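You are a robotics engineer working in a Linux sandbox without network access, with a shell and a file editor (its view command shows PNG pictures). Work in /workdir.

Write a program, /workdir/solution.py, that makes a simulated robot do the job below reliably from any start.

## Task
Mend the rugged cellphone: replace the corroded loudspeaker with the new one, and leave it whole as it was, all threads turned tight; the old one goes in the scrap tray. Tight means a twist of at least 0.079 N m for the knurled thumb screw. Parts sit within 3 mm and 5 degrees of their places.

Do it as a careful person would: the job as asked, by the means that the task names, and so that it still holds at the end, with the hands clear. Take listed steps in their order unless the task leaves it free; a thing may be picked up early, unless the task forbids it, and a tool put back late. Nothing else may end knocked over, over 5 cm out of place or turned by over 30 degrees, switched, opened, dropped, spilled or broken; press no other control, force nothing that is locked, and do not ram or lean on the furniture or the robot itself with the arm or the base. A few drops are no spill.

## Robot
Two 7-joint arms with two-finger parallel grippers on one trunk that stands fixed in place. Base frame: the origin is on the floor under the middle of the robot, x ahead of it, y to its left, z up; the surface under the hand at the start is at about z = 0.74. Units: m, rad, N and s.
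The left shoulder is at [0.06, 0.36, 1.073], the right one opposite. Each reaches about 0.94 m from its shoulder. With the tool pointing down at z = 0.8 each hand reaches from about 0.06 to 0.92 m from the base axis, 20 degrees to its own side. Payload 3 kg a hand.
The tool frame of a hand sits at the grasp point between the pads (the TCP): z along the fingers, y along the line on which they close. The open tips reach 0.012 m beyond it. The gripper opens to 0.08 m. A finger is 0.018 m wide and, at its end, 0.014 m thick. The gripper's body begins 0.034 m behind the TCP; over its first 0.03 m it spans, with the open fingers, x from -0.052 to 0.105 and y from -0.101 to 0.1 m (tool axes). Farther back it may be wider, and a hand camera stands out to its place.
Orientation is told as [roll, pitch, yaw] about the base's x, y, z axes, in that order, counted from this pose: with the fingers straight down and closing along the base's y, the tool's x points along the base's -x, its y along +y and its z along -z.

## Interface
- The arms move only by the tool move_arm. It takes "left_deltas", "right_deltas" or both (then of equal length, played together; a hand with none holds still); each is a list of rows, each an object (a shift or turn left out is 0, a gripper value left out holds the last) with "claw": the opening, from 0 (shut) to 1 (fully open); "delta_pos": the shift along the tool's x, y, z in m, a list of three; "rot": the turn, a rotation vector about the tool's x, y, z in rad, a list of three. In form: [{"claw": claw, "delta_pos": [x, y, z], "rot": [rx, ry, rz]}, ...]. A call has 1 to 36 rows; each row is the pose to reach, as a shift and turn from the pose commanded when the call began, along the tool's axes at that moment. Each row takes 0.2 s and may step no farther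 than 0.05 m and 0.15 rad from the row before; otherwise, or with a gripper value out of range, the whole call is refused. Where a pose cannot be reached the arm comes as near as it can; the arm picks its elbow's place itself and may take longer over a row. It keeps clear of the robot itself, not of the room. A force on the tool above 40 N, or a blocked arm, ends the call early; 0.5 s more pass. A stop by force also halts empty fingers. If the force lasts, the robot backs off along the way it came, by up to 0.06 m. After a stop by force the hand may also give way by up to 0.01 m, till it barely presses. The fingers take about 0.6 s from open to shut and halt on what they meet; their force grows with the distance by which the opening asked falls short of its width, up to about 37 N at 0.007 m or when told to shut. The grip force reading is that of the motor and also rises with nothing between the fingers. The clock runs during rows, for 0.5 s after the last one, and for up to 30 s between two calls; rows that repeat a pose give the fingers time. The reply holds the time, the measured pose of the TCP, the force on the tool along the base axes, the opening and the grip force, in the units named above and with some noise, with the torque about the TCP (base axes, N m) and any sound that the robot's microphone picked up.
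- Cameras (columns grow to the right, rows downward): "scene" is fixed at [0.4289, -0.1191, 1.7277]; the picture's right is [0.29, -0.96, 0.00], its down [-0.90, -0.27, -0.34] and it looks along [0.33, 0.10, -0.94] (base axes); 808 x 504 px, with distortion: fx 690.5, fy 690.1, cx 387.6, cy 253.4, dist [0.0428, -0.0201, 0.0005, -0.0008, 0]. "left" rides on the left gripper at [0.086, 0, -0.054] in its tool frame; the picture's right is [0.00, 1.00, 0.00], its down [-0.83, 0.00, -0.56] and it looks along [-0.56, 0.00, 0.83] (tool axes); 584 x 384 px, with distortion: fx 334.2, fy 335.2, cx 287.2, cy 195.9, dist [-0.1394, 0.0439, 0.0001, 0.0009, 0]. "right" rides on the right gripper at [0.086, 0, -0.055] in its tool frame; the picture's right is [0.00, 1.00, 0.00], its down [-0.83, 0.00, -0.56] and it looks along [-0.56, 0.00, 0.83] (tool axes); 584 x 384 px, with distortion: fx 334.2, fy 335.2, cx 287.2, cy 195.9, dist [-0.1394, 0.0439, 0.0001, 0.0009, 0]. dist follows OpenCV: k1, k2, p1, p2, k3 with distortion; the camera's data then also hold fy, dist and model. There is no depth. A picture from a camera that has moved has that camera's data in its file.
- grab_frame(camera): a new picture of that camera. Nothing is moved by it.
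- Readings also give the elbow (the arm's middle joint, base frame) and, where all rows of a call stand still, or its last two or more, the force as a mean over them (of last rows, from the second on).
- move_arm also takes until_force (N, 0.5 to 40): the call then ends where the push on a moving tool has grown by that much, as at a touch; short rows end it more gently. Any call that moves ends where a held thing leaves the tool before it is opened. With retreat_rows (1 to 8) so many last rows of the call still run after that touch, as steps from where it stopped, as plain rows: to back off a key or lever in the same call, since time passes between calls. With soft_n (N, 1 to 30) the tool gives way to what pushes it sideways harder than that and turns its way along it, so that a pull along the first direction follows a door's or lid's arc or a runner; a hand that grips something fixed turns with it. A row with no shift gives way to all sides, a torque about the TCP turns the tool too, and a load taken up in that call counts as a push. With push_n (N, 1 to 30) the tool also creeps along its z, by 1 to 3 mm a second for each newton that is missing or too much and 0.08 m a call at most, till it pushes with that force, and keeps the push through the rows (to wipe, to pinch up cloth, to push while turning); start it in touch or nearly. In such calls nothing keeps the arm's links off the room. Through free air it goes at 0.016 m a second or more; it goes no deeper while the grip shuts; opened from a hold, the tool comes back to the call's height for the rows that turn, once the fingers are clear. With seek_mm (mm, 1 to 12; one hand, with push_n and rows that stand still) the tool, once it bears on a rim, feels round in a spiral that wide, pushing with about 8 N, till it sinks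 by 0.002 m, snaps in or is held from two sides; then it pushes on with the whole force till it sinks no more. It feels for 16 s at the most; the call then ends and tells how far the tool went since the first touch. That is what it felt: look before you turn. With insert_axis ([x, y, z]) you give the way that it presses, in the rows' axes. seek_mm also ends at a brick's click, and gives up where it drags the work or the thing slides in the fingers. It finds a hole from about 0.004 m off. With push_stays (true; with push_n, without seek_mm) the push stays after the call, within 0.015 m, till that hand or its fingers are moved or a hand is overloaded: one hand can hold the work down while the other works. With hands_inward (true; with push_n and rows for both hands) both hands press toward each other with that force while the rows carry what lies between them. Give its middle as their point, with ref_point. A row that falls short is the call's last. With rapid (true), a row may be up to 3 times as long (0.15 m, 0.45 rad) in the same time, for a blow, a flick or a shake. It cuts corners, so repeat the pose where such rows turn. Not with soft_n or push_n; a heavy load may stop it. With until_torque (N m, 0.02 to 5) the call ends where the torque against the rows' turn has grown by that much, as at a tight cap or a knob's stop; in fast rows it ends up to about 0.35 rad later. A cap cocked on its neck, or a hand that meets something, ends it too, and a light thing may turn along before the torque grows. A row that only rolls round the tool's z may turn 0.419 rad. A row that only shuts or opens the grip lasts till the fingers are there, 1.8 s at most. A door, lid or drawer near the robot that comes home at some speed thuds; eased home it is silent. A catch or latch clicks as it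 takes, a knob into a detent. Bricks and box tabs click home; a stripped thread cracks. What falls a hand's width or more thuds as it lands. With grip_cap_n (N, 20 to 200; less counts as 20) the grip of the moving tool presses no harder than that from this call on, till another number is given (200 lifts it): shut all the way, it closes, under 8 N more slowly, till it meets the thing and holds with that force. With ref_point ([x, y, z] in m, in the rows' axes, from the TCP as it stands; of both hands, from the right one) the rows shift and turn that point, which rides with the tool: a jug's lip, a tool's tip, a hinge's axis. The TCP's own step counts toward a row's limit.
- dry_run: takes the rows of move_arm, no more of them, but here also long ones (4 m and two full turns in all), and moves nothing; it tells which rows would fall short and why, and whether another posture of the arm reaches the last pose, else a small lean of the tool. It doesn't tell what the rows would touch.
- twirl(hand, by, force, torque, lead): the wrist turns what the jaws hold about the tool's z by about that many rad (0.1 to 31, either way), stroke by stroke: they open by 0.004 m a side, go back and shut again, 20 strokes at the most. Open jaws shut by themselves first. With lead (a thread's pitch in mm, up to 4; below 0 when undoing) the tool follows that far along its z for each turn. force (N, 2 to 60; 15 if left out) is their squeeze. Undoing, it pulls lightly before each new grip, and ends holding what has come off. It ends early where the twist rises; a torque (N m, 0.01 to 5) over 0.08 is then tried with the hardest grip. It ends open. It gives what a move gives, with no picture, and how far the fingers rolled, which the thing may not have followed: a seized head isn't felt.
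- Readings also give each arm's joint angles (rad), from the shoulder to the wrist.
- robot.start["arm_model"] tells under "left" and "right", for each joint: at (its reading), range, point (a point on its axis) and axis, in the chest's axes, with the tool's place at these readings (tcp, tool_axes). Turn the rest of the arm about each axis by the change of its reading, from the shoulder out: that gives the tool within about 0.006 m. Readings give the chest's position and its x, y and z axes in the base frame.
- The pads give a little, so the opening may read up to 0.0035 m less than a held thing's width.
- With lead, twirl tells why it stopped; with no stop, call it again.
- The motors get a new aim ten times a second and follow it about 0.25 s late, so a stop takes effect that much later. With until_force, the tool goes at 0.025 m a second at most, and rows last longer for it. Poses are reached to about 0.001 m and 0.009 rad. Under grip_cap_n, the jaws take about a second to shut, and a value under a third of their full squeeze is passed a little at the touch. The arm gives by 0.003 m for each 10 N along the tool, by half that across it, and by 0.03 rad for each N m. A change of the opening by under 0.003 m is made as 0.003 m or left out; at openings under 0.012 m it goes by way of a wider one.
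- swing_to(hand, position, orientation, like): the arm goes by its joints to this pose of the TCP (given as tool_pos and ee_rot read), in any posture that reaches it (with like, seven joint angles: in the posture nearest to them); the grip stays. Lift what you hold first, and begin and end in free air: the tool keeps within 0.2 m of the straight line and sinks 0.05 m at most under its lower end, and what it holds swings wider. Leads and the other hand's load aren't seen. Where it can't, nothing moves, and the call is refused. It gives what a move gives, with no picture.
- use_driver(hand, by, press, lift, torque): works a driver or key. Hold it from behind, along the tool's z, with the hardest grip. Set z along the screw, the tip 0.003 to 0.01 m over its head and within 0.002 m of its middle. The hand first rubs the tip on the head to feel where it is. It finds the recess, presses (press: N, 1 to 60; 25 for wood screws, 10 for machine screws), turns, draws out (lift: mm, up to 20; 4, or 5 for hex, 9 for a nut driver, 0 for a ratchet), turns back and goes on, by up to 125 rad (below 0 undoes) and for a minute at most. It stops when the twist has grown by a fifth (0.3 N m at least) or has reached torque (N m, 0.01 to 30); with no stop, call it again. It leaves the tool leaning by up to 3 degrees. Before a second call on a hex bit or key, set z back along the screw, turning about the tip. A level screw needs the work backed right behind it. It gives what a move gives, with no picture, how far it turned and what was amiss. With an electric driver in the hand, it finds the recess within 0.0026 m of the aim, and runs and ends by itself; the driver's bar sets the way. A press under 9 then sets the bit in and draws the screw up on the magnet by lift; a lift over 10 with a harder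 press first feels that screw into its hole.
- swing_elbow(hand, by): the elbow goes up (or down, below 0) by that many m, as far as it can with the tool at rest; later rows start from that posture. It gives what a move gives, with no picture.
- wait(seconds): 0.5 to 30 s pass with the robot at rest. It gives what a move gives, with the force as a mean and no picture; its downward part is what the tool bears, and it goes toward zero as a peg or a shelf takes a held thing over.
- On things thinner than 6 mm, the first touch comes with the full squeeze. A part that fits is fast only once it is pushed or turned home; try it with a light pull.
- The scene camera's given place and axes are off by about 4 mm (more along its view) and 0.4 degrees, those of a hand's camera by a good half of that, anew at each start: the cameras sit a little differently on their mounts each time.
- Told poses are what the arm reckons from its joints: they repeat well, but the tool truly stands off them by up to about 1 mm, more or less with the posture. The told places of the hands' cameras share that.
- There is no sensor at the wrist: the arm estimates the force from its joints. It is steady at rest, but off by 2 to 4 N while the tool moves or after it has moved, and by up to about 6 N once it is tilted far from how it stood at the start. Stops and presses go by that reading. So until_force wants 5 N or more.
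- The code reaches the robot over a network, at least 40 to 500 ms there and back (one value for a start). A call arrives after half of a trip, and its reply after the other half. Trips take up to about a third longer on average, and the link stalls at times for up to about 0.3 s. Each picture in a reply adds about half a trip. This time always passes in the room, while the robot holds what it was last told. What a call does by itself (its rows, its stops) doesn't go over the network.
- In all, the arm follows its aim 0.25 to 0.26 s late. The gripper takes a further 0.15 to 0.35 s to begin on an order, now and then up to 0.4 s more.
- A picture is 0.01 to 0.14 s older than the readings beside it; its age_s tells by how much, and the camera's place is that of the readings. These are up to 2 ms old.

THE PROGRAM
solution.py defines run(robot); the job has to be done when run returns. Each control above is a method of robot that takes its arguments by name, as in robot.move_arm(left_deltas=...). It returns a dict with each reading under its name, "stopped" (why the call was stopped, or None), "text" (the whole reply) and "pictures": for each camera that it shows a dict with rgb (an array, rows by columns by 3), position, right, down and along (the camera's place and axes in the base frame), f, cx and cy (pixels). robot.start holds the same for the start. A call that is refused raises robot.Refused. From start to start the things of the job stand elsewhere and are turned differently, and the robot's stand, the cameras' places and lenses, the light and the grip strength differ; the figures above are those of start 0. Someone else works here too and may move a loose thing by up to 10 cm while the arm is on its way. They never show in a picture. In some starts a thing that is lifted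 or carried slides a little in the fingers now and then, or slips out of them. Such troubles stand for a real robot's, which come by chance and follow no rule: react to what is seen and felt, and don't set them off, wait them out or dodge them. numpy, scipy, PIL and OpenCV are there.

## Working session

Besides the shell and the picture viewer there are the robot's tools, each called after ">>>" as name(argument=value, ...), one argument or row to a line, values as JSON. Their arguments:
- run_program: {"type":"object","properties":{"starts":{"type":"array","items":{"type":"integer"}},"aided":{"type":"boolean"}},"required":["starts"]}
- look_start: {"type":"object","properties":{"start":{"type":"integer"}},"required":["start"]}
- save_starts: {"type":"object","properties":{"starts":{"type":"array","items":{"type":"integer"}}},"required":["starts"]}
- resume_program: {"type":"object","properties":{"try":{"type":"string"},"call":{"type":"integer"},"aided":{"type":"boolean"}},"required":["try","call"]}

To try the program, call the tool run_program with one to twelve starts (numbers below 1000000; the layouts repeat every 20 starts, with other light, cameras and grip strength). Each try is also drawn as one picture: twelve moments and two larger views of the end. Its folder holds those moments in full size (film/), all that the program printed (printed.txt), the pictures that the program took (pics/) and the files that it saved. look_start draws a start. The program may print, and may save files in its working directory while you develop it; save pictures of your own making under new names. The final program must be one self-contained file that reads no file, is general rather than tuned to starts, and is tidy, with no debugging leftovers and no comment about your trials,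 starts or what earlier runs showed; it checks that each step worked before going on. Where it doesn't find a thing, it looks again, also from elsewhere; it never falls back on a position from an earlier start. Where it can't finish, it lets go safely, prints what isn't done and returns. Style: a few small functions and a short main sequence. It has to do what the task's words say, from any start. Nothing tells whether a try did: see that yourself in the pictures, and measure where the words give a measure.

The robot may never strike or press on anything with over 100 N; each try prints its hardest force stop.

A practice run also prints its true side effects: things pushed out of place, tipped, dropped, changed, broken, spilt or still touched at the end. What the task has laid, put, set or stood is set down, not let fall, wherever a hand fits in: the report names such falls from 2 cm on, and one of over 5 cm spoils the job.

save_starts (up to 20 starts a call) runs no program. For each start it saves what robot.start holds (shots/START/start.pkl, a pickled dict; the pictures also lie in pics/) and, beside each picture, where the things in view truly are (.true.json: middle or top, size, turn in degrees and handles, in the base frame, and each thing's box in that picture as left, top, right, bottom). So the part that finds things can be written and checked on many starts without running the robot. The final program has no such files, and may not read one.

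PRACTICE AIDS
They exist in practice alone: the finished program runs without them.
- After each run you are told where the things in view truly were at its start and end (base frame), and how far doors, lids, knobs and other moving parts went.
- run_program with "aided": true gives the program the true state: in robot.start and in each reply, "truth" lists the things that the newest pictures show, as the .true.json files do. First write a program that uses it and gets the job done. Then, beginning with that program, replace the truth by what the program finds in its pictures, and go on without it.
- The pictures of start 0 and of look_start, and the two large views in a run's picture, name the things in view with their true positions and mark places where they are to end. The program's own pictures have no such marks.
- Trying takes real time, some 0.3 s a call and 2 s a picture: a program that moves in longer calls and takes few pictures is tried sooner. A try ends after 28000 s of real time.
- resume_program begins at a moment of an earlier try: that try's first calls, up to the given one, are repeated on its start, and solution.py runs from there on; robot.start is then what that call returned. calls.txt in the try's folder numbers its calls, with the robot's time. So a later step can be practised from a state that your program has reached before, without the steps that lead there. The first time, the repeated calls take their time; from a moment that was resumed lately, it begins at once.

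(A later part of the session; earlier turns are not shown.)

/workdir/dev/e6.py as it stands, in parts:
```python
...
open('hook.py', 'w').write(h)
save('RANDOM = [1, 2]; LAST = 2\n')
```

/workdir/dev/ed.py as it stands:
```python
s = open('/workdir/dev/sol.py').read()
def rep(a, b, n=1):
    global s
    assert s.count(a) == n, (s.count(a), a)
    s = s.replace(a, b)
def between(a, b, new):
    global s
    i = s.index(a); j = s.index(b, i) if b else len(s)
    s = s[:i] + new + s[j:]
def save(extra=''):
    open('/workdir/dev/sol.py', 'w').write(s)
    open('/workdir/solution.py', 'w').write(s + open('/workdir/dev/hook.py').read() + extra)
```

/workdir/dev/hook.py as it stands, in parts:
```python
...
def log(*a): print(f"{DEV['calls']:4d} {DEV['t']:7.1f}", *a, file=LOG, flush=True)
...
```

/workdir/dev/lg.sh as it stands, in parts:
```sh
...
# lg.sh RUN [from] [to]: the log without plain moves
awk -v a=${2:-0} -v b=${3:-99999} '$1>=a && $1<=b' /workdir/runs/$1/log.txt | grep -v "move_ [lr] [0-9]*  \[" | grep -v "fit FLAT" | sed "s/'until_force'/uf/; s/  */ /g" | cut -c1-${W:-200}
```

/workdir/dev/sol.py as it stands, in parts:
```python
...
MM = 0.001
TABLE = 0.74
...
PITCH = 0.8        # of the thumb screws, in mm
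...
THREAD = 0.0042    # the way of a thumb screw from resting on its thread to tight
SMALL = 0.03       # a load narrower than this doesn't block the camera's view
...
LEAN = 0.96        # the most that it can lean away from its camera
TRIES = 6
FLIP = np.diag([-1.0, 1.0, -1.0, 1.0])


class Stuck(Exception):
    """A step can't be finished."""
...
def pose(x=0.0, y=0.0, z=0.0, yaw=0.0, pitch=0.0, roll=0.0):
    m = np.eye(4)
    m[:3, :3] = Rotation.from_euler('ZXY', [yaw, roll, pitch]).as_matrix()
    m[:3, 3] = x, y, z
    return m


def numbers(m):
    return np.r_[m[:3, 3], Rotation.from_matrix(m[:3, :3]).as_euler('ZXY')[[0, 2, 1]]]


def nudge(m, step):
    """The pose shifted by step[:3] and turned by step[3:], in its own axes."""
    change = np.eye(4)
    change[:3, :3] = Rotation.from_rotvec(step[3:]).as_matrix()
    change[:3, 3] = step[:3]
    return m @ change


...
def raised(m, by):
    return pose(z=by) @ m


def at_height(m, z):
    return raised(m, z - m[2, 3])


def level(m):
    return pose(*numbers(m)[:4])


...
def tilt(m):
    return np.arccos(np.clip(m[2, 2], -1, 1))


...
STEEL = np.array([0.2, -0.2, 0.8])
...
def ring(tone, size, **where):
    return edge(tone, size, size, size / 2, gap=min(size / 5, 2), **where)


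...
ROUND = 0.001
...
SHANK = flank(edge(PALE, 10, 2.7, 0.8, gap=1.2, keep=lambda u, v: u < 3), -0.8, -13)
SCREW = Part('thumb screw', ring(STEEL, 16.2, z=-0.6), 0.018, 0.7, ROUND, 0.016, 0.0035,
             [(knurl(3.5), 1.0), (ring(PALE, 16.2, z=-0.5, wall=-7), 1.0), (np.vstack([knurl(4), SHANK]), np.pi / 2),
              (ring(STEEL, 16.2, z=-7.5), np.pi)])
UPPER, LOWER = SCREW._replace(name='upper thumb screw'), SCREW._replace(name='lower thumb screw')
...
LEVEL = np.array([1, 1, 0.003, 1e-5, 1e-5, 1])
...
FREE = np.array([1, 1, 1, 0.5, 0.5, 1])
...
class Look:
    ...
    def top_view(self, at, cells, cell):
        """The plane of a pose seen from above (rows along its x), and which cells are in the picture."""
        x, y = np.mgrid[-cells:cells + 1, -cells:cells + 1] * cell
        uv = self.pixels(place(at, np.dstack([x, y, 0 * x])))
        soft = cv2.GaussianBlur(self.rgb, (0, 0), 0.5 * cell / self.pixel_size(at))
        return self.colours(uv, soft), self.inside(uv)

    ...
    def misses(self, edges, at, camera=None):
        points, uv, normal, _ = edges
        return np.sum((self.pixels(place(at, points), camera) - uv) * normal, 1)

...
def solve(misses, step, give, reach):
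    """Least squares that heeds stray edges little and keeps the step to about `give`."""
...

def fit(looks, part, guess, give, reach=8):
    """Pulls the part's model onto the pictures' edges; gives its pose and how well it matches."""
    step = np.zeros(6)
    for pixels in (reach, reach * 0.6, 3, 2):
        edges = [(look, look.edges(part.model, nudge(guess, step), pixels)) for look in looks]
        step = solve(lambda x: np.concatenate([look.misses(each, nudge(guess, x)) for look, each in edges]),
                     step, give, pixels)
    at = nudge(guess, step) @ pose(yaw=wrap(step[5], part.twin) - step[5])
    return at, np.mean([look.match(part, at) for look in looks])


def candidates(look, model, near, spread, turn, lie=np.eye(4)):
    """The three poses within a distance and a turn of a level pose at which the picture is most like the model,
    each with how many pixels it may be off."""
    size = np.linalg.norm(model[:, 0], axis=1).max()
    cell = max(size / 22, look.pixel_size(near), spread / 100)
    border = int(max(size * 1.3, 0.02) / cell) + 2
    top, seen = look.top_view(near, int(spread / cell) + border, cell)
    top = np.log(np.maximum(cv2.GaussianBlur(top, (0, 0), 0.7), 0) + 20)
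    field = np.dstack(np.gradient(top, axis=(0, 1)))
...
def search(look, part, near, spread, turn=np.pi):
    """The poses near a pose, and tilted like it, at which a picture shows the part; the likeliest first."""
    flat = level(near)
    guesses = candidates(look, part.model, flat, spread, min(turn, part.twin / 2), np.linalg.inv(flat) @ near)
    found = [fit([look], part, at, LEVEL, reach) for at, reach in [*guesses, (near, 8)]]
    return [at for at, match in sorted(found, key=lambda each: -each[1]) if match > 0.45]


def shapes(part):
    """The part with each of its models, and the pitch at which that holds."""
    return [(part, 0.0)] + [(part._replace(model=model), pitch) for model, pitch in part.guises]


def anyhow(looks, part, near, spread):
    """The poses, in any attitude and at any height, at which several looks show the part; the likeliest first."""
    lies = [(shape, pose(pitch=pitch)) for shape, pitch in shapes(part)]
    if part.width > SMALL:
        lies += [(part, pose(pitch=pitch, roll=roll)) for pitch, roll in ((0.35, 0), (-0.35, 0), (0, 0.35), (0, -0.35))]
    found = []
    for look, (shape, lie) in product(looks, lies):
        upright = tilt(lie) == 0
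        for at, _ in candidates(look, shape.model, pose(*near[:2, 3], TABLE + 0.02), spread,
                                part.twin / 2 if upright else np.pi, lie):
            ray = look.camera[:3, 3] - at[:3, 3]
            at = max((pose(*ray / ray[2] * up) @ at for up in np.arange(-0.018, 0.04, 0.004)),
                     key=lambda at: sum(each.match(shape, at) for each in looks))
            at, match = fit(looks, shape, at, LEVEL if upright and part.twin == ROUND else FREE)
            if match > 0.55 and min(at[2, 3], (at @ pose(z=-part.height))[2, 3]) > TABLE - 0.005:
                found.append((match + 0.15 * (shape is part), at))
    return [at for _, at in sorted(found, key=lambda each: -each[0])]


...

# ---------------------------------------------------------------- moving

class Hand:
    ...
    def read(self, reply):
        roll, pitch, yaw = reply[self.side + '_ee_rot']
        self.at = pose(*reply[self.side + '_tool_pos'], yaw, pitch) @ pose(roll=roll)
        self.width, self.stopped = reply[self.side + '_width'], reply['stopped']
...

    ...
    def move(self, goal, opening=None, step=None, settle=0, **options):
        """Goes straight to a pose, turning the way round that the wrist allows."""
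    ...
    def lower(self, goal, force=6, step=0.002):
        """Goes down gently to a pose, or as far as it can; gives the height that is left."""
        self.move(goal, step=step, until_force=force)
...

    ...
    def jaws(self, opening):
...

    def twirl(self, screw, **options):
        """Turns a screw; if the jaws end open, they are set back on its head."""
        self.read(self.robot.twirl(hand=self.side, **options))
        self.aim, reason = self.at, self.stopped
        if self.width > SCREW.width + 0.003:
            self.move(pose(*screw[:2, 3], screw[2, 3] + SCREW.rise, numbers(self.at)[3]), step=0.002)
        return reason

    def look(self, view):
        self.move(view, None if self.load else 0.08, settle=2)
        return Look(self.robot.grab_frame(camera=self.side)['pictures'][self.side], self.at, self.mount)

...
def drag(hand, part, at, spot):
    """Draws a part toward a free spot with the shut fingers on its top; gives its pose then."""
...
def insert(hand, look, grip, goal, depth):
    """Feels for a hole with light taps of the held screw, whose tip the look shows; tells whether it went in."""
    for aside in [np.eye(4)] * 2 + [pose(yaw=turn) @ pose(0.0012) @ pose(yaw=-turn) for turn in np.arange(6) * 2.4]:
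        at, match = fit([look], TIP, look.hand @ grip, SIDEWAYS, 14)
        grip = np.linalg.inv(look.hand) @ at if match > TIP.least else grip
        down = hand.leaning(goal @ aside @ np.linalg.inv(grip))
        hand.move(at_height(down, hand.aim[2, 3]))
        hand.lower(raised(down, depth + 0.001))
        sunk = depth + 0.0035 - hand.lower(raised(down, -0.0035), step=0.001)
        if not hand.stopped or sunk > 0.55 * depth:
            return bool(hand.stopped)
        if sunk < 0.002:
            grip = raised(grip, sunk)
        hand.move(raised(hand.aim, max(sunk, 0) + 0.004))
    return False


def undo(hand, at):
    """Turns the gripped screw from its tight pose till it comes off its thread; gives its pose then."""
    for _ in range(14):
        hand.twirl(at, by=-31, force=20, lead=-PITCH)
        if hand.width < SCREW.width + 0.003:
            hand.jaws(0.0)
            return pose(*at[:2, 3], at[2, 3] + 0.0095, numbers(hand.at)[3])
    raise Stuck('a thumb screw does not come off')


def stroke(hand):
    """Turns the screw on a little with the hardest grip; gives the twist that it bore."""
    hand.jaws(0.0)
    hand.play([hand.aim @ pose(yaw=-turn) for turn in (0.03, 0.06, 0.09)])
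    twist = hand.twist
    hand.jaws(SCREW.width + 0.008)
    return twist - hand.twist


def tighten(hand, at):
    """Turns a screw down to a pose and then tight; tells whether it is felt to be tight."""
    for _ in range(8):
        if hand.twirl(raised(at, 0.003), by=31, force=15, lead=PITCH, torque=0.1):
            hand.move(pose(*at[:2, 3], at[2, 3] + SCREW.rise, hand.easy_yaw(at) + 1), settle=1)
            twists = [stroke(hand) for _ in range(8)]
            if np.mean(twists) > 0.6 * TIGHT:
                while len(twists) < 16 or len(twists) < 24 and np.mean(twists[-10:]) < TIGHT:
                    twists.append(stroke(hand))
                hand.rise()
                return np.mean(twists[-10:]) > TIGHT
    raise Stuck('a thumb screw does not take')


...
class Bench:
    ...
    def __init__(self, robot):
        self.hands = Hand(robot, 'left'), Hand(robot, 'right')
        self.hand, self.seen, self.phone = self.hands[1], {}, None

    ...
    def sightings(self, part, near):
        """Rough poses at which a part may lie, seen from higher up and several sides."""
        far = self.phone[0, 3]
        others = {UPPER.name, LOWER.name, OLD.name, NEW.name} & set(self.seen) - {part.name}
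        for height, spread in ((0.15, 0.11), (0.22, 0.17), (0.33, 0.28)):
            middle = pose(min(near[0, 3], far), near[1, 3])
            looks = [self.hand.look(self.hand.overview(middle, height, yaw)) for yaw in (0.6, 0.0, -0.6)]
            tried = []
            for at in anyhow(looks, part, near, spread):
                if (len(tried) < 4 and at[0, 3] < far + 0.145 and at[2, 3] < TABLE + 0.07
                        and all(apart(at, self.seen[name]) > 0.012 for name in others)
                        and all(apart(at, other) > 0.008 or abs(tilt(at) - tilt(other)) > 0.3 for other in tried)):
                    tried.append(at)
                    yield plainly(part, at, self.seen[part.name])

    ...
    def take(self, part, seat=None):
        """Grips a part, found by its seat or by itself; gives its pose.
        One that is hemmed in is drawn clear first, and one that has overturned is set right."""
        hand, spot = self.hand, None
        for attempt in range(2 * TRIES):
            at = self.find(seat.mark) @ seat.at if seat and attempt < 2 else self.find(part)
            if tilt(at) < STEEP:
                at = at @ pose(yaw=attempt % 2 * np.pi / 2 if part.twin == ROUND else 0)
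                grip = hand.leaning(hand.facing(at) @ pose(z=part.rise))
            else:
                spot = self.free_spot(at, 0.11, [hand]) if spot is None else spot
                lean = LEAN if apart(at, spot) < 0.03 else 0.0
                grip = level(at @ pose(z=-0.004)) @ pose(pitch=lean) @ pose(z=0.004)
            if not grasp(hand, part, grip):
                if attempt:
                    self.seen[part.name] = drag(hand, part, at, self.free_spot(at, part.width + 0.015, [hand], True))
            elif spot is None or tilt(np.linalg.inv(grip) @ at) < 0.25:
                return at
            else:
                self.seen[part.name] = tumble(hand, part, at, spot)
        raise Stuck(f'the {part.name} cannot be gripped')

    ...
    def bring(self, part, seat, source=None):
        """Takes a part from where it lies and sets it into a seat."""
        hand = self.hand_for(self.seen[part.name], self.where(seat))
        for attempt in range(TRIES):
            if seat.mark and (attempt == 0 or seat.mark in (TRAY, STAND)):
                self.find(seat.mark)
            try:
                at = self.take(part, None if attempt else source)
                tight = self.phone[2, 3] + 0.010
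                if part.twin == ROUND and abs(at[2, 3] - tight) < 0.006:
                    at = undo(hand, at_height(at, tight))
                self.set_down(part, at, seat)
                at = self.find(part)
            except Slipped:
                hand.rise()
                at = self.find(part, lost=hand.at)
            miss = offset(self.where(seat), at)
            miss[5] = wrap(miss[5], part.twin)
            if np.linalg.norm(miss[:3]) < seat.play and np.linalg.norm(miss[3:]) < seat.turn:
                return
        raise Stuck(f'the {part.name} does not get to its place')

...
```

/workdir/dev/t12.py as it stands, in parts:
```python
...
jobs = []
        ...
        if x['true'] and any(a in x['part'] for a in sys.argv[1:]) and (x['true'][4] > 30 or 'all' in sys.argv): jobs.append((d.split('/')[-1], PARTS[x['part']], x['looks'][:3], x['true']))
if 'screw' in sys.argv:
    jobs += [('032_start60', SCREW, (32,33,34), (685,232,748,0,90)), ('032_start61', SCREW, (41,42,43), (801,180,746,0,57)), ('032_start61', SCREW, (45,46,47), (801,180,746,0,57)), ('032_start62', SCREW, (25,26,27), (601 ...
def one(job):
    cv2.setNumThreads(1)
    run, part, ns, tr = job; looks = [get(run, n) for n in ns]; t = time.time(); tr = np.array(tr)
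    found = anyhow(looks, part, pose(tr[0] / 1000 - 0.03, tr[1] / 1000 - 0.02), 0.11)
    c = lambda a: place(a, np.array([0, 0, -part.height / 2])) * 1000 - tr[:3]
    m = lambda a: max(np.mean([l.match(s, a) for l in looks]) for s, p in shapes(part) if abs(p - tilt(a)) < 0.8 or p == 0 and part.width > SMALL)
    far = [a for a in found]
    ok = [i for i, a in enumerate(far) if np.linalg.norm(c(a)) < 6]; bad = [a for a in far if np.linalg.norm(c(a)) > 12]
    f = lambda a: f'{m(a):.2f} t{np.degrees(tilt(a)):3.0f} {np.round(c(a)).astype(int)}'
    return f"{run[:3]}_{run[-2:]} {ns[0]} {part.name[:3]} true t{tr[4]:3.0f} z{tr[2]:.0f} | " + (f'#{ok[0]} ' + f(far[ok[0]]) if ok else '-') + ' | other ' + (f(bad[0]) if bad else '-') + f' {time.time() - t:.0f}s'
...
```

```bash
cd /workdir/dev; python sm.py 033
```

```text
033_start60 g41 |0 |1 DROP@64 any(z748,t90) any(z748,t90) tumble@94 any(z746,t58) NOGRIP@104 drag@107 any(z746,t58) NOGRIP@121 drag@123 any(z782,t0) NOGRIP@137 drag@139 any(z786,t7) NOGRIP@153 drag@155 any(z746,t58) NOGRIP@169 drag@171 any(z786,t7) NOGRIP@185 drag@187 any(z786,t7) NOGRIP@201 drag@203 any(z786,t7) NOGRIP@217 drag@219 any(z786,t7) NOGRIP@233 drag@235 any(z786,t7) NOGRIP@249 drag@251 any(z786,t7) NOGRIP@265 drag@267
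     Stopped, as the upper thumb screw cannot be gripped. Not done: take out the upper thumb screw; take out the lower thumb screw
033_start61 g34 |0 |1 DROP@64 any(z749,t0) ok-1.0 |2 DROP@118 any(z749,t180) any(z749,t180) NOGRIP@141 any(z749,t180) tumble@158 any(z749,t180) tumble@175 any(z748,t90) tumble@191 any(z746,t58) NOGRIP@203 drag@205 any(z753,t1) FAIL@229:-1.8 ok0.3
033_start62 g41 |0 |1 DROP@64 any(z749,t0) low@79:stand=0.75 any(z746,t0) ok-1.2 |2 SLIP@123 DROP@124 any(z790,t3) HELD@150:1.0[4.2,0.2,0.0,0.0,-0.0,0.0] FAIL@182:41.9x8 HELD@189:0.8[4.1,0.1,0.0,0.0,-0.0,0.0] FAIL@221:42.4x8 low@226:stand=0.74 any(z746,t0) any(z746,t0) any(z746,t0)
     Stopped, as the screw stand is nowhere to be seen. Not done: take out the lower thumb screw
033_start64 g42 |0 |1 DROP@64 any(z749,t180) any(z749,t180) tumble@93 any(z749,t180) tumble@110 any(z746,t58) NOGRIP@124 drag@126 any(z746,t58) any(z746,t58) NOGRIP@147 drag@149 any(z782,t0) NOGRIP@163 drag@165 any(z782,t0) NOGRIP@179 drag@181 any(z782,t0) NOGRIP@195 drag@197 any(z782,t0) NOGRIP@211 drag@213 any(z782,t0) NOGRIP@227 drag@229 any(z782,t0) NOGRIP@244 drag@246 any(z782,t0) NOGRIP@261 drag@263 any(z746,t58) NOGRIP@277 drag@279
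     Stopped, as the upper thumb screw cannot be gripped. Not done: take out the upper thumb screw; take out the lower thumb screw
033_start65 g43 |0 |1 DROP@64 any(z749,t0) NOGRIP@87 HELD@97:1.0[3.3,-0.1,0.0,-0.0,-0.0,-0.0] FAIL@108:-2.1x3 HELD@115:1.0[3.3,0.0,0.0,0.0,-0.0,0.0] FAIL@126:-2.2x3 HELD@133:1.0[3.3,0.0,0.0,0.0,-0.0,0.0] FAIL@164:-2.9x8 |2 DROP@191 any(z749,t180) any(z749,t180) tumble@221 any(z749,t180) tumble@238 any(z748,t90) tumble@254 any(z746,t58) NOGRIP@266 drag@268 any(z753,t1) HELD@289:1.0[1.3,0.2,0.0,0.0,-0.0,0.0] FAIL@292:-2.5 FAIL@302:-1.1 FAIL@320:-1.1x3
033_start66 g38 |0 |1 DROP@64 any(z749,t180) any(z749,t180) tumble@94 any(z749,t180) tumble@111 any(z748,t90) tumble@127 any(z746,t58) tumble@142 any(z749,t180) tumble@159 any(z748,t90) tumble@176 any(z749,t180) tumble@193 any(z748,t90) SLIP@204 any(z748,t90) any(z748,t90) tumble@233 any(z748,t90) tumble@249 any(z746,t58) HELD@263:1.0[3.4,0.2,0.0,0.0,-0.0,0.0] ok-0.0x2 |2 DROP@296 any(z748,t90) any(z748,t90) SLIP@321 any(z749,t180) any(z749,t180) tumble@350 any(z749,t180) tumble@367 any(z748,t90) tumble@383 any(z746,t58) HELD@396:1.0[4.6,0.1,0.0,0.0,-0.0,-0.0] ok1.1x3
```

```bash
cd /workdir/dev; f() { awk -v a=$2 -v b=$3 '$1>=a && $1<=b' ../runs/$1/log.txt | grep -v "fit FLAT" | sed "s/'until_force'/uf/; s/thumb screw//; s/array//g; s/  */ /g; s/ Tz [^ ]*//" | cut -c1-${4:-190}; }; declare -f f > f.sh; f 033_start60 88 135 | grep -v "w 0.0[78]"; echo; f 033_start62 109 150 | grep -v "w 0.0[78]"
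```

```text
 88 344.8 move_ l 10 {uf: 20} [755.0 174.2 811.7 59.8 0.2 0.1] F [ 0.0 0.7 -2.1] w 0.0146 g 41.3 
 89 350.6 move_ l 25 [687.6 204.2 817.0 -51.2 -21.0 0.0] F [ 0.2 0.6 -1.8] w 0.0146 g 41.3 
 90 354.2 move_ l 14 [ 654.7 217.7 819.8 -103.8 -31.1 -0.3] F [ 0.1 1.4 -1.4] w 0.0146 g 40.9 
 91 359.9 move_ l 25 {uf: 6} [ 655.6 218.0 771.0 -104.3 -31.1 -0.2] F [ 0.0 1.1 -1.2] w 0.0146 g 40.8 
 92 362.7 move_ l 9 {uf: 6} [ 654.7 217.1 756.2 -104.3 -31.1 -0.3] F [ 0.1 1.8 -1.1] w 0.0146 g 41.0 STOP 
 93 364.1 move_ l 1 [ 654.7 217.1 756.2 -104.3 -31.1 -0.3] F [ 0.0 1.6 -1.2] w 0.0295 g 0.0 
 94 366.9 move_ l 9 {uf: 20} [ 655.2 218.3 806.9 -104.3 -31.1 -0.3] F [ 0.9 -0.2 -3.4] w 0.0295 g 0.0 
 94 366.9 tumbled upper [757.0 177.6 746.9 59.7 88.6 0.2] -> [ 653.0 209.6 750.0 -104.2 57.3 0.0]
 100 377.4 anyhow upper [34, 35, 36] [([ 665.1, 87.2, 744.5, -168.7, 170.9, -19.1]), ([ 654.2, 207.4, 750.8, -100.2, 41.3, 15.9])] true [655, 218, 746, 27.0, 58]
 101 390.4 move_ l 21 [ 666.0 86.0 807.3 -168.6 -0.3 -0.1] F [-1.0 2.1 -1.9] w 0.0304 g 0.2 
 102 393.2 move_ l 25 {uf: 8} [ 666.9 85.6 794.5 -168.6 -0.1 0.2] F [0.6 0.5 0.7] w 0.0304 g 0.0 STOP 
 103 394.1 move_ l 1 [ 665.8 86.4 794.4 -168.6 -0.1 0.2] F [-0.1 1.1 -1.6] w 0.0304 g 0.0 
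 104 395.5 move_ l 3 {uf: 20} [ 665.6 86.4 807.2 -168.6 -0.1 0.2] F [ 0.5 0.7 -2.7] w 0.0304 g 0.0 
 104 395.5 grasp NOGRIP upper [ 666.0 86.1 752.2 -168.7 0.0 0.0] true [655, 218, 746, 27.0, 58]
 107 402.6 drag [ 665.1 87.2 744.5 -168.7 170.9 -19.1] [629.1 87.2 740.0 -0.0 0.0 0.0]
 108 406.0 move_ l 11 [665.9 85.9 806.9 0.0 0.2 0.1] F [ 0.2 -0.6 -2.8] w 0.0 g 31.0 
 109 410.7 move_ l 25 {uf: 6} [665.7 86.3 772.2 0.0 0.2 0.1] F [-0.4 0.1 -1.0] w 0.0 g 31.0 STOP 
 110 416.5 move_ l 25 {'push_n': 7} [635.0 86.8 753.3 0.1 -0.4 0.0] F [10.1 0.9 8.1] w 0.0 g 30.9 
 111 419.5 move_ l 10 {uf: 20} [629.8 86.1 801.6 0.0 0.2 0.1] F [ 2.7 0.5 -3.0] w 0.0 g 30.7 
 117 427.0 anyhow upper [38, 39, 40] [([663.4, 2.0, 748.0, -0.8, 57.1, 0.5]), ([659.0, 32.7, 754.1, -0.8, 57.6, 0.5])] true [655, 218, 746, 27.0, 58]
 118 438.0 move_ l 6 [659.7 2.0 807.0 -0.8 0.0 -0.1] F [ 0.5 -1.0 -2.6] w 0.0295 g 0.1 
 119 443.6 move_ l 25 {uf: 8} [659.7 1.5 765.1 -0.8 0.0 -0.1] F [-1.4 -0.1 -2.0] w 0.0295 g 0.1 STOP 
 120 444.6 move_ l 1 [659.9 1.7 765.1 -0.8 0.0 -0.1] F [-1.6 0.1 -1.9] w 0.0295 g 0.1 
 121 447.1 move_ l 8 {uf: 20} [660.3 1.7 807.8 -0.8 -0.1 -0.1] F [ 0.3 0.6 -1.8] w 0.0295 g 0.0 
 121 447.1 grasp NOGRIP upper [660.0 2.0 749.8 -0.8 0.0 0.0] true [708, -45, 782, -90.0, 0]
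 123 449.9 drag [663.4 2.0 748.0 -0.8 57.1 0.5] [631.4 2.0 740.0 -0.0 0.0 0.0]
 124 453.3 move_ l 11 [659.9 2.2 807.0 -0.3 0.1 0.1] F [-0.5 1.1 -3.0] w 0.0 g 31.1 
 125 458.9 move_ l 25 {uf: 6} [659.4 1.7 765.2 -0.3 0.1 0.1] F [ 0.0 1.2 -1.3] w 0.0 g 31.4 STOP 
 126 464.7 move_ l 25 {'push_n': 7} [633.2 2.5 753.1 -0.2 -0.4 0.0] F [7.3 0.9 6.0] w 0.0 g 31.4 
 127 467.6 move_ l 10 {uf: 20} [628.6 1.4 801.3 -0.3 0.1 0.1] F [ 0.5 1.4 -4.9] w 0.0 g 31.2 
 133 475.4 anyhow upper [42, 43, 44] [([708.5, -45.3, 790.9, 0.0, -0.0, 0.0]), ([690.9, 22.4, 779.3, -1.6, 46.7, -2.1])] true [708, -45, 782, -90.0, 0]
 134 486.9 move_ l 6 [688.0 22.4 806.7 -1.4 0.0 0.1] F [ 0.3 -0.1 -1.4] w 0.0304 g 0.1 
 135 489.8 move_ l 14 {uf: 8} [687.8 22.8 794.4 -1.4 0.0 0.0] F [-1.0 0.6 -1.3] w 0.0304 g 0.0 STOP 

 112 389.4 fit LOOSE screw stand [42, 43] [637.3 209.1 741.2 0.3 0.7 0.3] 0.9 step [-0.1 0.2 0.4 0.3 0.7 0.2] true [638, 210, 746, -90.0, 0]
 116 396.7 fit LOOSE rear shell [44, 45] [557.4 9.8 780.4 -90.0 -0.1 -0.3] 0.95 step [-0.0 0.0 -0.1 -0.3 -0.1 -0.1] true [558, 10, 771, -90.0, 0]
 117 401.3 move_ l 15 [558.0 -45.0 808.3 0.3 -0.2 -0.1] F [-1.0 -0.5 0.5] w 0.03 g 0.0 
 118 403.8 move_ l 7 {uf: 8} [557.4 -44.4 794.6 0.3 -0.2 -0.1] F [0.7 1.2 0.9] w 0.03 g 0.0 
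 119 405.3 move_ l 1 [557.3 -44.7 794.7 0.3 -0.2 -0.1] F [ 1.2 -0.1 0.8] w 0.0146 g 40.1 
 119 405.3 grasp ok lower [557.3 -44.8 794.5 0.1 0.0 0.0] true [558, -45, 782, -90.0, 0]
 120 439.4 twirl l 0 {'by': -31, 'force': 20, 'lead': -0.8} [557.2 -43.5 799.0 90.1 0.0 0.4] F [ 0.4 -0.4 -3.7] w 0.0151 g 17.9 STOP ['fingers rolled: -7.854', 'strokes: 4', 'stopped: it has
 121 440.5 move_ l 1 [557.3 -43.6 799.0 90.1 -0.1 0.5] F [ 0.1 0.8 -3.8] w 0.0146 g 39.9 
 122 442.0 move_ l 3 {uf: 20} [557.7 -44.4 813.1 90.1 0.1 0.4] F [-0.3 -0.8 -2.0] w 0.0146 g 39.6 
 123 444.2 move_ l 20 [572.3 2.7 812.4 73.6 0.1 0.3] F [-0.6 -1.4 -0.6] w 0.0 g 0.0 STOP ['stopped in row 7 (left hand): the held thing left the tool; the commanded pose is now the measured 
 124 446.1 move_ l 5 [572.1 2.5 812.5 73.7 0.0 0.3] F [-0.2 -1.3 -0.2] w 0.0 g 0.2 
 124 446.1 DROPPED lower hand [572.1 2.5 812.5 73.7 -0.0 0.3] true [558, -48, 790, -48.0, 3]
 125 447.2 move_ l 1 {uf: 20} [572.1 2.5 812.5 73.7 0.0 0.3] F [-0.2 -1.2 -0.3] w 0.0 g 0.0 
 131 456.8 anyhow lower [46, 47, 48] [([557.7, -47.5, 797.5, -0.0, -0.0, -0.0]), ([557.7, -47.5, 797.4, 0.0, -0.0, -0.0])] true [558, -48, 790, -48.0, 3]
 135 471.4 fit LOOSE lower [49, 50] [557.2 -47.6 797.9 0.1 -0.1 -3.2] 0.96 step [-0.0 0.1 0.0 -3.2 -0.1 0.0] true [558, -48, 790, -48.0, 3]
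 139 477.3 fit LOOSE screw stand [51, 52] [637.7 209.2 741.2 0.2 0.4 0.1] 0.92 step [-0.1 0.2 0.2 0.1 0.4 0.2] true [638, 210, 746, -90.0, 0]
 143 482.9 fit LOOSE lower [53, 54] [557.3 -47.7 797.6 0.1 0.3 -3.3] 0.92 step [ 0.1 -0.0 -0.3 -0.1 0.4 0.0] true [558, -48, 790, -48.0, 3]
 144 485.4 move_ l 2 [557.6 -46.2 814.4 0.1 0.4 -3.6] F [-0.5 0.1 -0.5] w 0.0297 g 0.0 
 145 487.8 move_ l 7 {uf: 8} [557.4 -47.2 801.5 0.0 0.6 -3.1] F [1.1 1.2 0.7] w 0.0297 g 0.1 
 146 489.3 move_ l 1 [557.3 -47.2 801.4 0.1 0.6 -3.1] F [1.0 1.2 0.7] w 0.0146 g 39.7 
 146 489.3 grasp ok lower [557.3 -47.5 801.1 0.1 0.3 -3.3] true [558, -48, 790, -48.0, 3]
 147 490.6 move_ l 2 {uf: 20} [557.6 -47.5 812.0 0.0 0.6 -3.3] F [ 1.4 0.0 -2.9] w 0.0146 g 40.0 
 148 496.5 move_ l 25 [616.9 141.2 811.4 -0.2 0.2 -0.8] F [-1.0 -1.0 -1.6] w 0.0146 g 39.9 
 149 499.6 move_ l 11 [638.5 208.5 811.3 -0.2 0.3 -0.1] F [ 0.0 1.2 -1.6] w 0.0146 g 40.5 
 150 499.6 insert grip [ 0.0 0.0 -3.8 -0.0 -0.3 0.0] goal [637.7 184.2 761.8 0.1 0.0 0.0]
 150 499.6 fit HELD [55] [642.7 208.7 807.5 -0.2 -0.0 -0.1] 1.0 step [ 4.2 0.2 0.0 0.0 -0.0 0.0] true [639, 209, 800, -48.0, 0]
```

```bash
cd /workdir/dev; . f.sh; grep -h "twirl" ../runs/033_start62/log.txt | cut -c1-20,150-420 | tail -3; for r in 026_start53 026_start55 026_start68; do grep "twirl.*'by': -31" ../runs/$r/log.txt | grep -o "rolled: [-0-9.]*" | tr '\n' ' '; echo; done; f 033_start65 87 108 | grep -v "w 0.0[78]" | grep -v "l 2 "; echo;  f 033_start66 255 275 | grep -v "w 0.0[78]"
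```

```text
  58   246.7     twifingers rolled: -15.882', 'strokes: 6']
  60   292.7     twiTOP ['fingers rolled: -9.425', 'strokes: 4', 'stopped: it has come off its thread and is still held']
 120   439.4     twiP ['fingers rolled: -7.854', 'strokes: 4', 'stopped: it has come off its thread and is still held']
rolled: -14.661 rolled: -15.533 rolled: -9.425 rolled: -14.312 rolled: -15.708 rolled: -9.425 
rolled: -14.661 rolled: -15.708 rolled: -9.425 rolled: -14.486 rolled: -15.708 rolled: -9.425 
rolled: -14.486 rolled: -15.708 rolled: -9.425 rolled: -14.137 rolled: -15.708 rolled: -9.425 
 87 329.0 move_ l 7 {uf: 20} [681.3 156.3 807.0 0.1 -0.1 -0.3] F [-1.7 0.9 -1.8] w 0.0302 g 0.1 
 87 329.0 grasp NOGRIP upper [682.1 156.3 759.1 0.2 -0.0 -0.0] true [681, 157, 749, -10.0, 0]
 91 333.0 fit LOOSE upper [34, 35] [681.5 156.6 756.4 0.1 -0.6 -0.8] 0.94 step [-0.4 0.3 0.8 -0.8 -0.6 0.0] true [681, 157, 749, -10.0, 0]
 92 337.2 move_ l 15 [682.3 156.6 807.1 90.1 0.3 0.0] F [-1.4 0.4 -0.6] w 0.0302 g 0.1 
 93 343.0 move_ l 25 {uf: 8} [682.0 156.3 764.5 90.0 -0.1 0.0] F [-1.4 1.0 0.6] w 0.0302 g 0.2 STOP 
 94 344.3 move_ l 1 [682.0 156.4 764.4 90.0 -0.2 -0.1] F [-1.3 1.1 0.6] w 0.0144 g 41.8 
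 94 344.3 grasp ok upper [682.0 156.6 759.1 90.2 0.0 -0.0] true [682, 157, 749, -10.0, 1]
 95 347.0 move_ l 8 {uf: 20} [681.8 156.7 811.9 90.0 -0.2 -0.1] F [-0.3 -0.3 -2.8] w 0.0144 g 41.9 
 96 352.4 move_ l 22 [738.0 259.9 811.9 -0.2 0.1 0.3] F [-0.3 0.8 0.2] w 0.0144 g 42.3 
 97 352.4 insert grip [ 0.2 0.0 -8.8 -0.0 0.2 0.0] goal [738.3 284.9 762.5 -0.0 0.0 0.0]
 97 352.4 fit HELD [36] [741.4 259.8 803.1 -0.2 0.3 0.3] 1.0 step [ 3.3 -0.1 0.0 -0.0 -0.0 -0.0] true [738, 260, 797, -100.0, 1]
 98 354.3 move_ l 4 [734.8 285.0 811.2 -0.2 -0.4 0.1] F [ 0.2 0.0 -0.7] w 0.0144 g 42.4 
 99 358.2 move_ l 16 {uf: 6} [734.8 285.0 780.5 -0.2 -0.4 0.1] F [-0.3 1.0 1.3] w 0.0144 g 41.9 
 100 360.6 move_ l 13 {uf: 6} [734.7 285.1 777.0 -0.2 -0.4 0.2] F [0.1 0.9 1.8] w 0.0144 g 42.4 STOP 
 101 361.5 move_ l 1 [734.6 285.0 783.2 -0.2 -0.4 0.2] F [-0.5 0.6 -1.4] w 0.0144 g 41.7 
 101 361.5 fit HELD [36] [741.4 259.8 803.1 -0.2 0.3 0.3] 1.0 step [-0.0 -0.0 -0.0 -0.0 -0.0 0.0] true [735, 285, 768, -101.0, 1]
 102 362.4 move_ l 1 [734.7 285.0 783.3 -0.2 -0.4 0.2] F [-0.4 0.6 -1.2] w 0.0144 g 41.6 
 104 366.0 move_ l 13 {uf: 6} [734.5 285.1 777.0 -0.2 -0.4 0.2] F [-0.2 0.2 0.0] w 0.0144 g 41.9 STOP 
 105 367.0 move_ l 1 [734.4 284.9 784.1 -0.2 -0.4 0.2] F [-0.9 0.8 -2.1] w 0.0144 g 42.0 
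 105 367.0 fit HELD [36] [741.4 259.8 803.1 -0.2 0.3 0.3] 1.0 step [ 0.0 -0.0 -0.0 -0.0 -0.0 0.0] true [735, 285, 769, -101.0, 1]
 106 367.9 move_ l 1 [736.2 285.0 784.2 -0.2 -0.4 0.2] F [-1.2 0.9 -1.9] w 0.0144 g 41.8 
 108 372.4 move_ l 13 {uf: 6} [736.2 285.1 769.2 -0.2 -0.4 0.2] F [-0.8 0.1 2.6] w 0.0144 g 42.2 
 108 372.4 put done False dz -2.1 taps 3 true [737, 285, 754, -101.0, 1]

 255 869.7 anyhow upper [67, 68, 69] [([518.7, 417.9, 749.2, -76.4, 67.6, 1.5]), ([518.6, 417.9, 749.2, -77.1, 67.5, 0.7])] true [517, 425, 746, 32.0, 58]
 256 881.8 move_ l 12 [521.1 408.0 807.2 -76.2 55.1 0.1] F [-1.7 1.2 -0.7] w 0.0297 g 0.2 
 257 887.6 move_ l 25 {uf: 8} [518.9 418.2 759.8 -76.1 55.0 0.1] F [-1.6 1.2 -0.8] w 0.0297 g 0.0 
 258 889.2 move_ l 2 {uf: 8} [518.8 418.7 756.9 -76.2 54.9 0.1] F [ 0.1 1.8 -0.4] w 0.0297 g 0.0 STOP 
 259 890.6 move_ l 1 [518.8 418.6 756.9 -76.2 55.0 0.1] F [ 0.2 1.5 -0.7] w 0.0147 g 37.1 
 259 890.6 grasp ok upper [518.6 418.4 750.0 -76.4 55.0 0.0] true [517, 425, 746, 32.0, 58]
 260 893.8 move_ l 10 {uf: 20} [518.4 418.1 811.4 -76.1 55.0 0.1] F [-2.0 0.5 -3.9] w 0.0147 g 37.0 
 261 899.6 move_ l 25 [684.6 315.0 811.5 -1.0 0.2 -0.1] F [-0.3 1.6 -0.3] w 0.0147 g 36.7 
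 262 900.9 move_ l 2 [684.6 315.2 811.4 -1.0 0.3 -0.1] F [-0.3 1.6 -0.3] w 0.0147 g 36.9 
 263 900.9 insert grip [ 6.7 0.0 -3.9 -0.0 12.6 0.0] goal [685.1 340.1 762.5 -0.8 -0.0 -0.0]
 263 900.9 fit HELD [70] [694.6 315.2 806.7 -1.0 12.9 -0.1] 1.0 step [ 3.4 0.2 0.0 0.0 -0.0 0.0] true [689, 315, 800, 121.0, 3]
 264 903.1 move_ l 4 [674.5 339.4 811.3 -0.7 -12.7 0.1] F [-1.3 -0.9 0.4] w 0.0147 g 37.6 
 265 907.7 move_ l 19 {uf: 6} [674.8 339.9 773.8 -0.7 -12.6 0.1] F [-2.4 0.4 0.8] w 0.0147 g 37.2 
 266 910.4 move_ l 13 {uf: 6} [675.1 339.9 770.3 -0.7 -12.9 0.0] F [-0.4 0.1 1.3] w 0.0147 g 37.3 STOP 
 267 911.4 move_ l 1 [674.9 339.6 777.0 -0.7 -12.9 0.0] F [-1.9 1.1 -0.5] w 0.0147 g 37.2 
 267 911.4 fit HELD [70] [694.6 315.2 806.7 -1.0 12.9 -0.1] 1.0 step [ 0.0 0.0 -0.0 -0.0 -0.0 -0.0] true [682, 340, 767, 121.0, 10]
 268 912.5 move_ l 1 [674.9 339.9 776.9 -0.7 -12.9 0.0] F [-1.9 1.1 -0.3] w 0.0147 g 37.0 
 269 913.7 move_ l 2 {uf: 6} [675.1 339.9 774.3 -0.7 -12.9 0.0] F [-1.1 1.8 0.4] w 0.0147 g 36.7 
 270 917.4 move_ l 13 {uf: 6} [674.5 339.8 764.8 -0.7 -12.9 0.0] F [-1.1 0.0 0.6] w 0.0147 g 37.1 STOP 
 270 917.4 put done True dz -0.0 taps 2 true [682, 340, 755, 121.0, 11]
 271 918.8 move_ l 1 [674.6 339.8 764.8 -0.7 -12.9 0.0] F [-0.7 0.0 0.2] w 0.0297 g 0.1 
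 272 921.4 move_ l 8 {uf: 20} [674.6 339.9 807.1 -0.7 -12.9 0.0] F [-0.2 0.4 -0.2] w 0.0297 g 0.1 
```

```bash
cd /workdir/dev; . f.sh; f 033_start66 200 205 | grep -v "w 0.0[78]"; f 033_start66 316 322 | grep -v "w 0.0[78]"; cat > e7.py <<'E'
from ed import *
between("def fit(looks", "def candidates(", '''def fit(looks, part, guess, give, reach=8):
    """Pulls the part's model onto the pictures' edges; gives its pose and how well it matches."""
    flat, step = level(guess), np.zeros(6)
    lie = np.linalg.inv(flat) @ guess
    for pixels in (reach, reach * 0.6, 3, 2):
        edges = [(look, look.edges(part.model, nudge(flat, step) @ lie, pixels)) for look in looks]
        step = solve(lambda x: np.concatenate([look.misses(each, nudge(flat, x) @ lie) for look, each in edges]),
                     step, give, pixels)
    at = nudge(flat, step) @ lie
    return at, np.mean([look.match(part, at) for look in looks])


''')
between("def anyhow(", "# ---------------------------------------------------------------- moving", '''def bare(look, near):
    """A map of the table round a place: 1 in the cells that show nothing else."""
    top, seen = look.top_view(pose(*near[:2, 3], TABLE), CELLS, CELL)
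    tint = np.log(np.maximum(top, 0) + 10)
    tint -= np.median(tint[seen], 0)
    shade = tint.mean(2)
    return np.uint8(seen & (np.abs(tint - shade[..., None]).max(2) < 0.1) & (np.abs(shade) < 0.5))


def free_spots(look, near, needed):
    """The places on the table with so much bare room round them, the nearest first."""
    room = cv2.distanceTransform(np.pad(bare(look, near), 1), cv2.DIST_L2, 5)[1:-1, 1:-1] * CELL
    steps = (np.argwhere(room > needed) - CELLS) * CELL
    return (pose(*(near[:2, 3] + step), TABLE) for step in sorted(steps, key=np.linalg.norm))


def anyhow(looks, part, near, spread):
    """The poses, in any attitude and at any height, at which several looks show the part. The likeliest come
    first: those that match well, show its face and have bare table round them."""
    lies = [(shape, pose(pitch=pitch)) for shape, pitch in shapes(part)]
    if part.width > SMALL:
        lies += [(part, pose(**{way: by})) for way in ('pitch', 'roll') for by in (0.35, -0.35)]
    found, alone = [], cv2.blur(np.mean([bare(look, near) for look in looks], 0), (11, 11))
    for look, (shape, lie) in product(looks, lies):
        for at, _ in candidates(look, shape.model, pose(*near[:2, 3], TABLE + 0.02), spread,
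                                np.pi if tilt(lie) else part.twin / 2, lie):
            ray = look.camera[:3, 3] - at[:3, 3]
            at = max((pose(*ray / ray[2] * up) @ at for up in np.arange(-0.021, 0.04, 0.003)),
                     key=lambda at: sum(each.match(shape, at) for each in looks))
            at, match = fit(looks, shape, at, LEVEL if part.twin == ROUND else FREE)
            if match > 0.52 and min(at[2, 3], (at @ pose(z=-part.height))[2, 3]) > TABLE - 0.004:
                cell = np.clip((at - near)[:2, 3] / CELL + CELLS, 0, 2 * CELLS).astype(int)
                found.append((match + 0.15 * (shape is part) + 0.4 * alone[tuple(cell)], at))
    return [at for _, at in sorted(found, key=lambda each: -each[0])]


''')
rep("TRIES = 6\n", "TRIES = 6\nCELL, CELLS = 0.004, 100  # of a map of the table: the size of a cell, and how many lie each side of its middle\n")
rep("ring(STEEL, 16.2, z=-0.6)", "ring(STEEL, 16, z=-0.6)")
rep("ring(STEEL, 16.2, z=-7.5)", "ring(STEEL, 16, z=-7.5)")
rep("sunk = depth + 0.0035 - hand.lower(raised(down, -0.0035), step=0.001)", "sunk = depth + 0.005 - hand.lower(raised(down, -0.005), step=0.001)")
rep("        if sunk < 0.002:\n", "        if sunk < max(0.002, 0.4 * depth):\n")
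between("def undo(hand", "def stroke(", '''def undo(hand, at, tight):
    """Turns the gripped screw from its pose till it comes off its thread; gives its pose then."""
    left = 1.12 * (tight + THREAD - at[2, 3]) / MM / PITCH * 2 * np.pi
    for _ in range(14):
        left += hand.twirl(at_height(at, tight), by=-31, force=20, lead=-PITCH)['fingers rolled']
        if hand.width < SCREW.width + 0.003 and left < 0:
            hand.jaws(0.0)
            return pose(*at[:2, 3], tight + 0.0095, numbers(hand.at)[3])
    raise Stuck('a thumb screw does not come off')


''')
between("    def twirl(self", "    def look(", '''    def twirl(self, screw, **options):
        """Sets the open jaws on a screw's head and turns it; gives the reply."""
        self.jaws(SCREW.width + 0.008)
        self.move(pose(*screw[:2, 3], screw[2, 3] + SCREW.rise, numbers(self.at)[3]), step=0.002)
        reply = self.robot.twirl(hand=self.side, **options)
        self.read(reply)
        self.aim = self.at
        return reply

''')
rep("lead=PITCH, torque=0.1):", "lead=PITCH, torque=0.1)['stopped']:")
rep("undo(hand, at_height(at, tight))", "undo(hand, at, tight)")
rep("self.hand, self.seen, self.phone = self.hands[1], {}, None", "self.hand, self.seen, self.phone, self.vacated = self.hands[1], {}, None, []")
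rep('''        for height, spread in ((0.15, 0.11), (0.22, 0.17), (0.33, 0.28)):''', '''        for height, spread in ((0.13, 0.1), (0.2, 0.16), (0.33, 0.28)):''')
rep("            tried = []\n", "            tried = list(self.vacated)\n")
rep("if (len(tried) < 4 and at[0, 3]", "if (len(tried) < len(self.vacated) + 4 and at[0, 3]")
rep('''                if attempt:
                    self.seen[part.name] = drag(''', '''                if attempt:
                    self.vacated.append(at)
                    self.seen[part.name] = drag(''')
rep('''        hand, spot = self.hand, None
''', '''        hand, spot, self.vacated = self.hand, None, []
''')
save('RANDOM = [1, 2]; LAST = 2\n')
E
python e7.py;  export OMP_NUM_THREADS=1 OPENBLAS_NUM_THREADS=1; python - <<'E'
t=open('t12.py').read()
t=t.replace("def one(job)", """if 'screw' in sys.argv:
    import re
    for d in sorted(glob.glob('/workdir/runs/033_start*')):
        done = set()
        for l in open(d + '/log.txt'):
            m = re.search(r'anyhow \\w+ thumb screw (\\[[\\d, ]*\\]).* true (\\[.*\\])', l)
            if m and eval(m.group(2))[4] > 30 and m.group(2) not in done and (eval(m.group(2))[4] < 70 or len(done) < 2): done.add(m.group(2)); jobs.append((d.split('/')[-1], SCREW, eval(m.group(1)), eval(m.group(2))))
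def one(job)""")
open('t12.py','w').write(t)
E
timeout 550 python t12.py screw | grep -v "true t 9.*#0 0.[89]"
```

```text
 200 719.9 move_ l 13 [546.5 293.6 808.1 -91.8 55.1 0.0] F [-1.8 1.1 -1.3] w 0.0304 g 0.0 
 201 725.7 move_ l 25 {uf: 8} [545.6 304.1 759.8 -91.8 55.0 -0.1] F [0.7 1.4 0.0] w 0.0304 g 0.1 
 202 727.2 move_ l 2 {uf: 8} [546.0 305.5 756.9 -91.8 55.0 -0.1] F [ 0.7 0.8 -0.3] w 0.0304 g 0.0 STOP 
 203 728.6 move_ l 1 [546.0 305.5 756.9 -91.8 55.0 -0.1] F [ 0.7 0.8 -0.3] w 0.0147 g 36.5 
 203 728.6 grasp ok upper [546.3 305.0 748.8 -91.7 55.0 0.0] true [546, 313, 748, -2.0, 90]
 204 730.5 move_ l 10 {uf: 20} [546.5 305.1 785.6 -91.8 55.0 0.0] F [ 0.9 1.1 -1.7] w 0.0 g 25.5 STOP ['stopped in row 6 (left hand): the held thing left the tool; the commanded pose is now 
 205 732.1 move_ l 4 {uf: 20} [546.2 305.3 807.8 -91.8 55.0 -0.1] F [ 0.5 1.2 -2.8] w 0.0 g 25.2 
 316 1183.3 move_ l 10 [686.7 142.4 806.2 12.4 0.1 0.3] F [-2.9 -0.3 -0.9] w 0.0301 g 0.1 
 317 1189.2 move_ l 25 {uf: 8} [687.5 141.3 758.6 12.4 0.0 0.2] F [-2.3 -0.4 -1.8] w 0.0301 g 0.1 
 318 1190.6 move_ l 3 {uf: 8} [687.6 141.3 752.5 12.4 0.0 0.2] F [-0.8 0.6 0.0] w 0.0301 g 0.1 
 319 1192.0 move_ l 1 [687.6 141.3 752.5 12.4 0.0 0.2] F [-0.3 0.6 -0.9] w 0.0143 g 37.1 
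 319 1192.0 grasp ok lower [687.4 141.3 752.7 12.5 0.0 0.0] true [682, 140, 748, -77.0, 90]
 320 1195.3 move_ l 10 {uf: 20} [687.6 141.6 811.6 12.4 0.0 0.2] F [-1.7 0.3 -3.1] w 0.0143 g 36.8 
 321 1200.5 move_ l 25 [574.9 277.7 818.4 -77.9 -23.0 0.2] F [-1.8 -0.7 0.1] w 0.0 g 27.0 STOP ['stopped in row 23 (left hand): the held thing left the tool; the commanded pose is now the me
 322 1201.5 move_ l 1 {uf: 20} [574.9 278.1 818.2 -77.8 -23.0 0.2] F [-1.5 -0.2 0.3] w 0.0 g 27.0 
025_60 31 thu true t 90 z748 | #3 0.89 t 90 [ 0 -1  0] | other 1.00 t180 [-32 -18   1] 9s
025_62 31 thu true t 93 z760 | #2 0.66 t 90 [-1  0 -2] | other 0.72 t  0 [  -1 -138   30] 10s
025_63 31 thu true t180 z790 | #3 0.96 t180 [ 1 -1  0] | other - 10s
025_64 31 thu true t 90 z748 | #1 0.96 t 90 [ 0 -1 -1] | other 0.81 t  0 [-32 -26   1] 10s
025_65 23 thu true t 57 z746 | #0 0.79 t 57 [-1 -2  0] | other - 10s
025_65 31 thu true t 90 z751 | #1 0.87 t 90 [0 0 0] | other 0.75 t 57 [ -9 -88  -5] 10s
025_66 31 thu true t 90 z748 | #1 0.92 t 90 [ 0 -1  0] | other 0.93 t180 [ 81 -64   1] 9s
025_67 23 thu true t180 z749 | #0 0.94 t180 [-1  0  1] | other - 10s
025_75 23 thu true t 43 z747 | #1 0.68 t180 [5 1 2] | other 0.56 t 57 [ 83 -36  -5] 10s
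025_75 31 thu true t 43 z747 | #0 0.57 t180 [5 1 3] | other - 10s
025_77 31 thu true t 90 z751 | #8 0.81 t 90 [0 0 1] | other 0.86 t  0 [ -43 -102   -2] 10s
032_61 41 thu true t 57 z746 | #0 0.61 t 57 [-1 -1  2] | other - 10s
032_61 45 thu true t 57 z746 | - | other 0.61 t 57 [ 32 -38  -1] 10s
033_60 34 thu true t 58 z746 | #0 0.56 t 57 [-1 -1 -2] | other - 10s
033_61 41 thu true t180 z749 | #0 0.93 t180 [ 1  0 -1] | other - 10s
033_61 53 thu true t180 z749 | #0 1.00 t180 [ 1  0 -1] | other - 10s
033_61 59 thu true t 58 z746 | - | other 0.52 t 57 [  82 -126   -2] 9s
033_64 25 thu true t180 z749 | #0 0.93 t180 [ 0 -1 -1] | other - 10s
033_64 34 thu true t180 z749 | #0 1.00 t180 [ 0 -1  0] | other - 10s
033_64 37 thu true t 58 z746 | - | other - 10s
033_65 49 thu true t180 z749 | #0 0.86 t180 [1 0 0] | other - 10s
033_65 58 thu true t180 z749 | #0 1.00 t180 [0 0 0] | other 0.56 t 57 [  85 -116   -3] 9s
033_65 64 thu true t 58 z746 | - | other 0.54 t 57 [  82 -123    0] 10s
033_66 25 thu true t180 z749 | #0 0.93 t180 [0 0 1] | other - 10s
033_66 34 thu true t180 z749 | #0 1.00 t180 [ 1 -1  0] | other 0.53 t 90 [  30 -120   -4] 10s
033_66 40 thu true t 58 z746 | #0 0.55 t 57 [ 0 -1 -2] | other - 10s
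033_66 67 thu true t 58 z746 | #0 0.71 t 57 [ 1 -1 -1] | other - 10s
033_66 101 thu true t 58 z746 | #0 0.54 t 57 [ 0 -1 -2] | other - 10s
```

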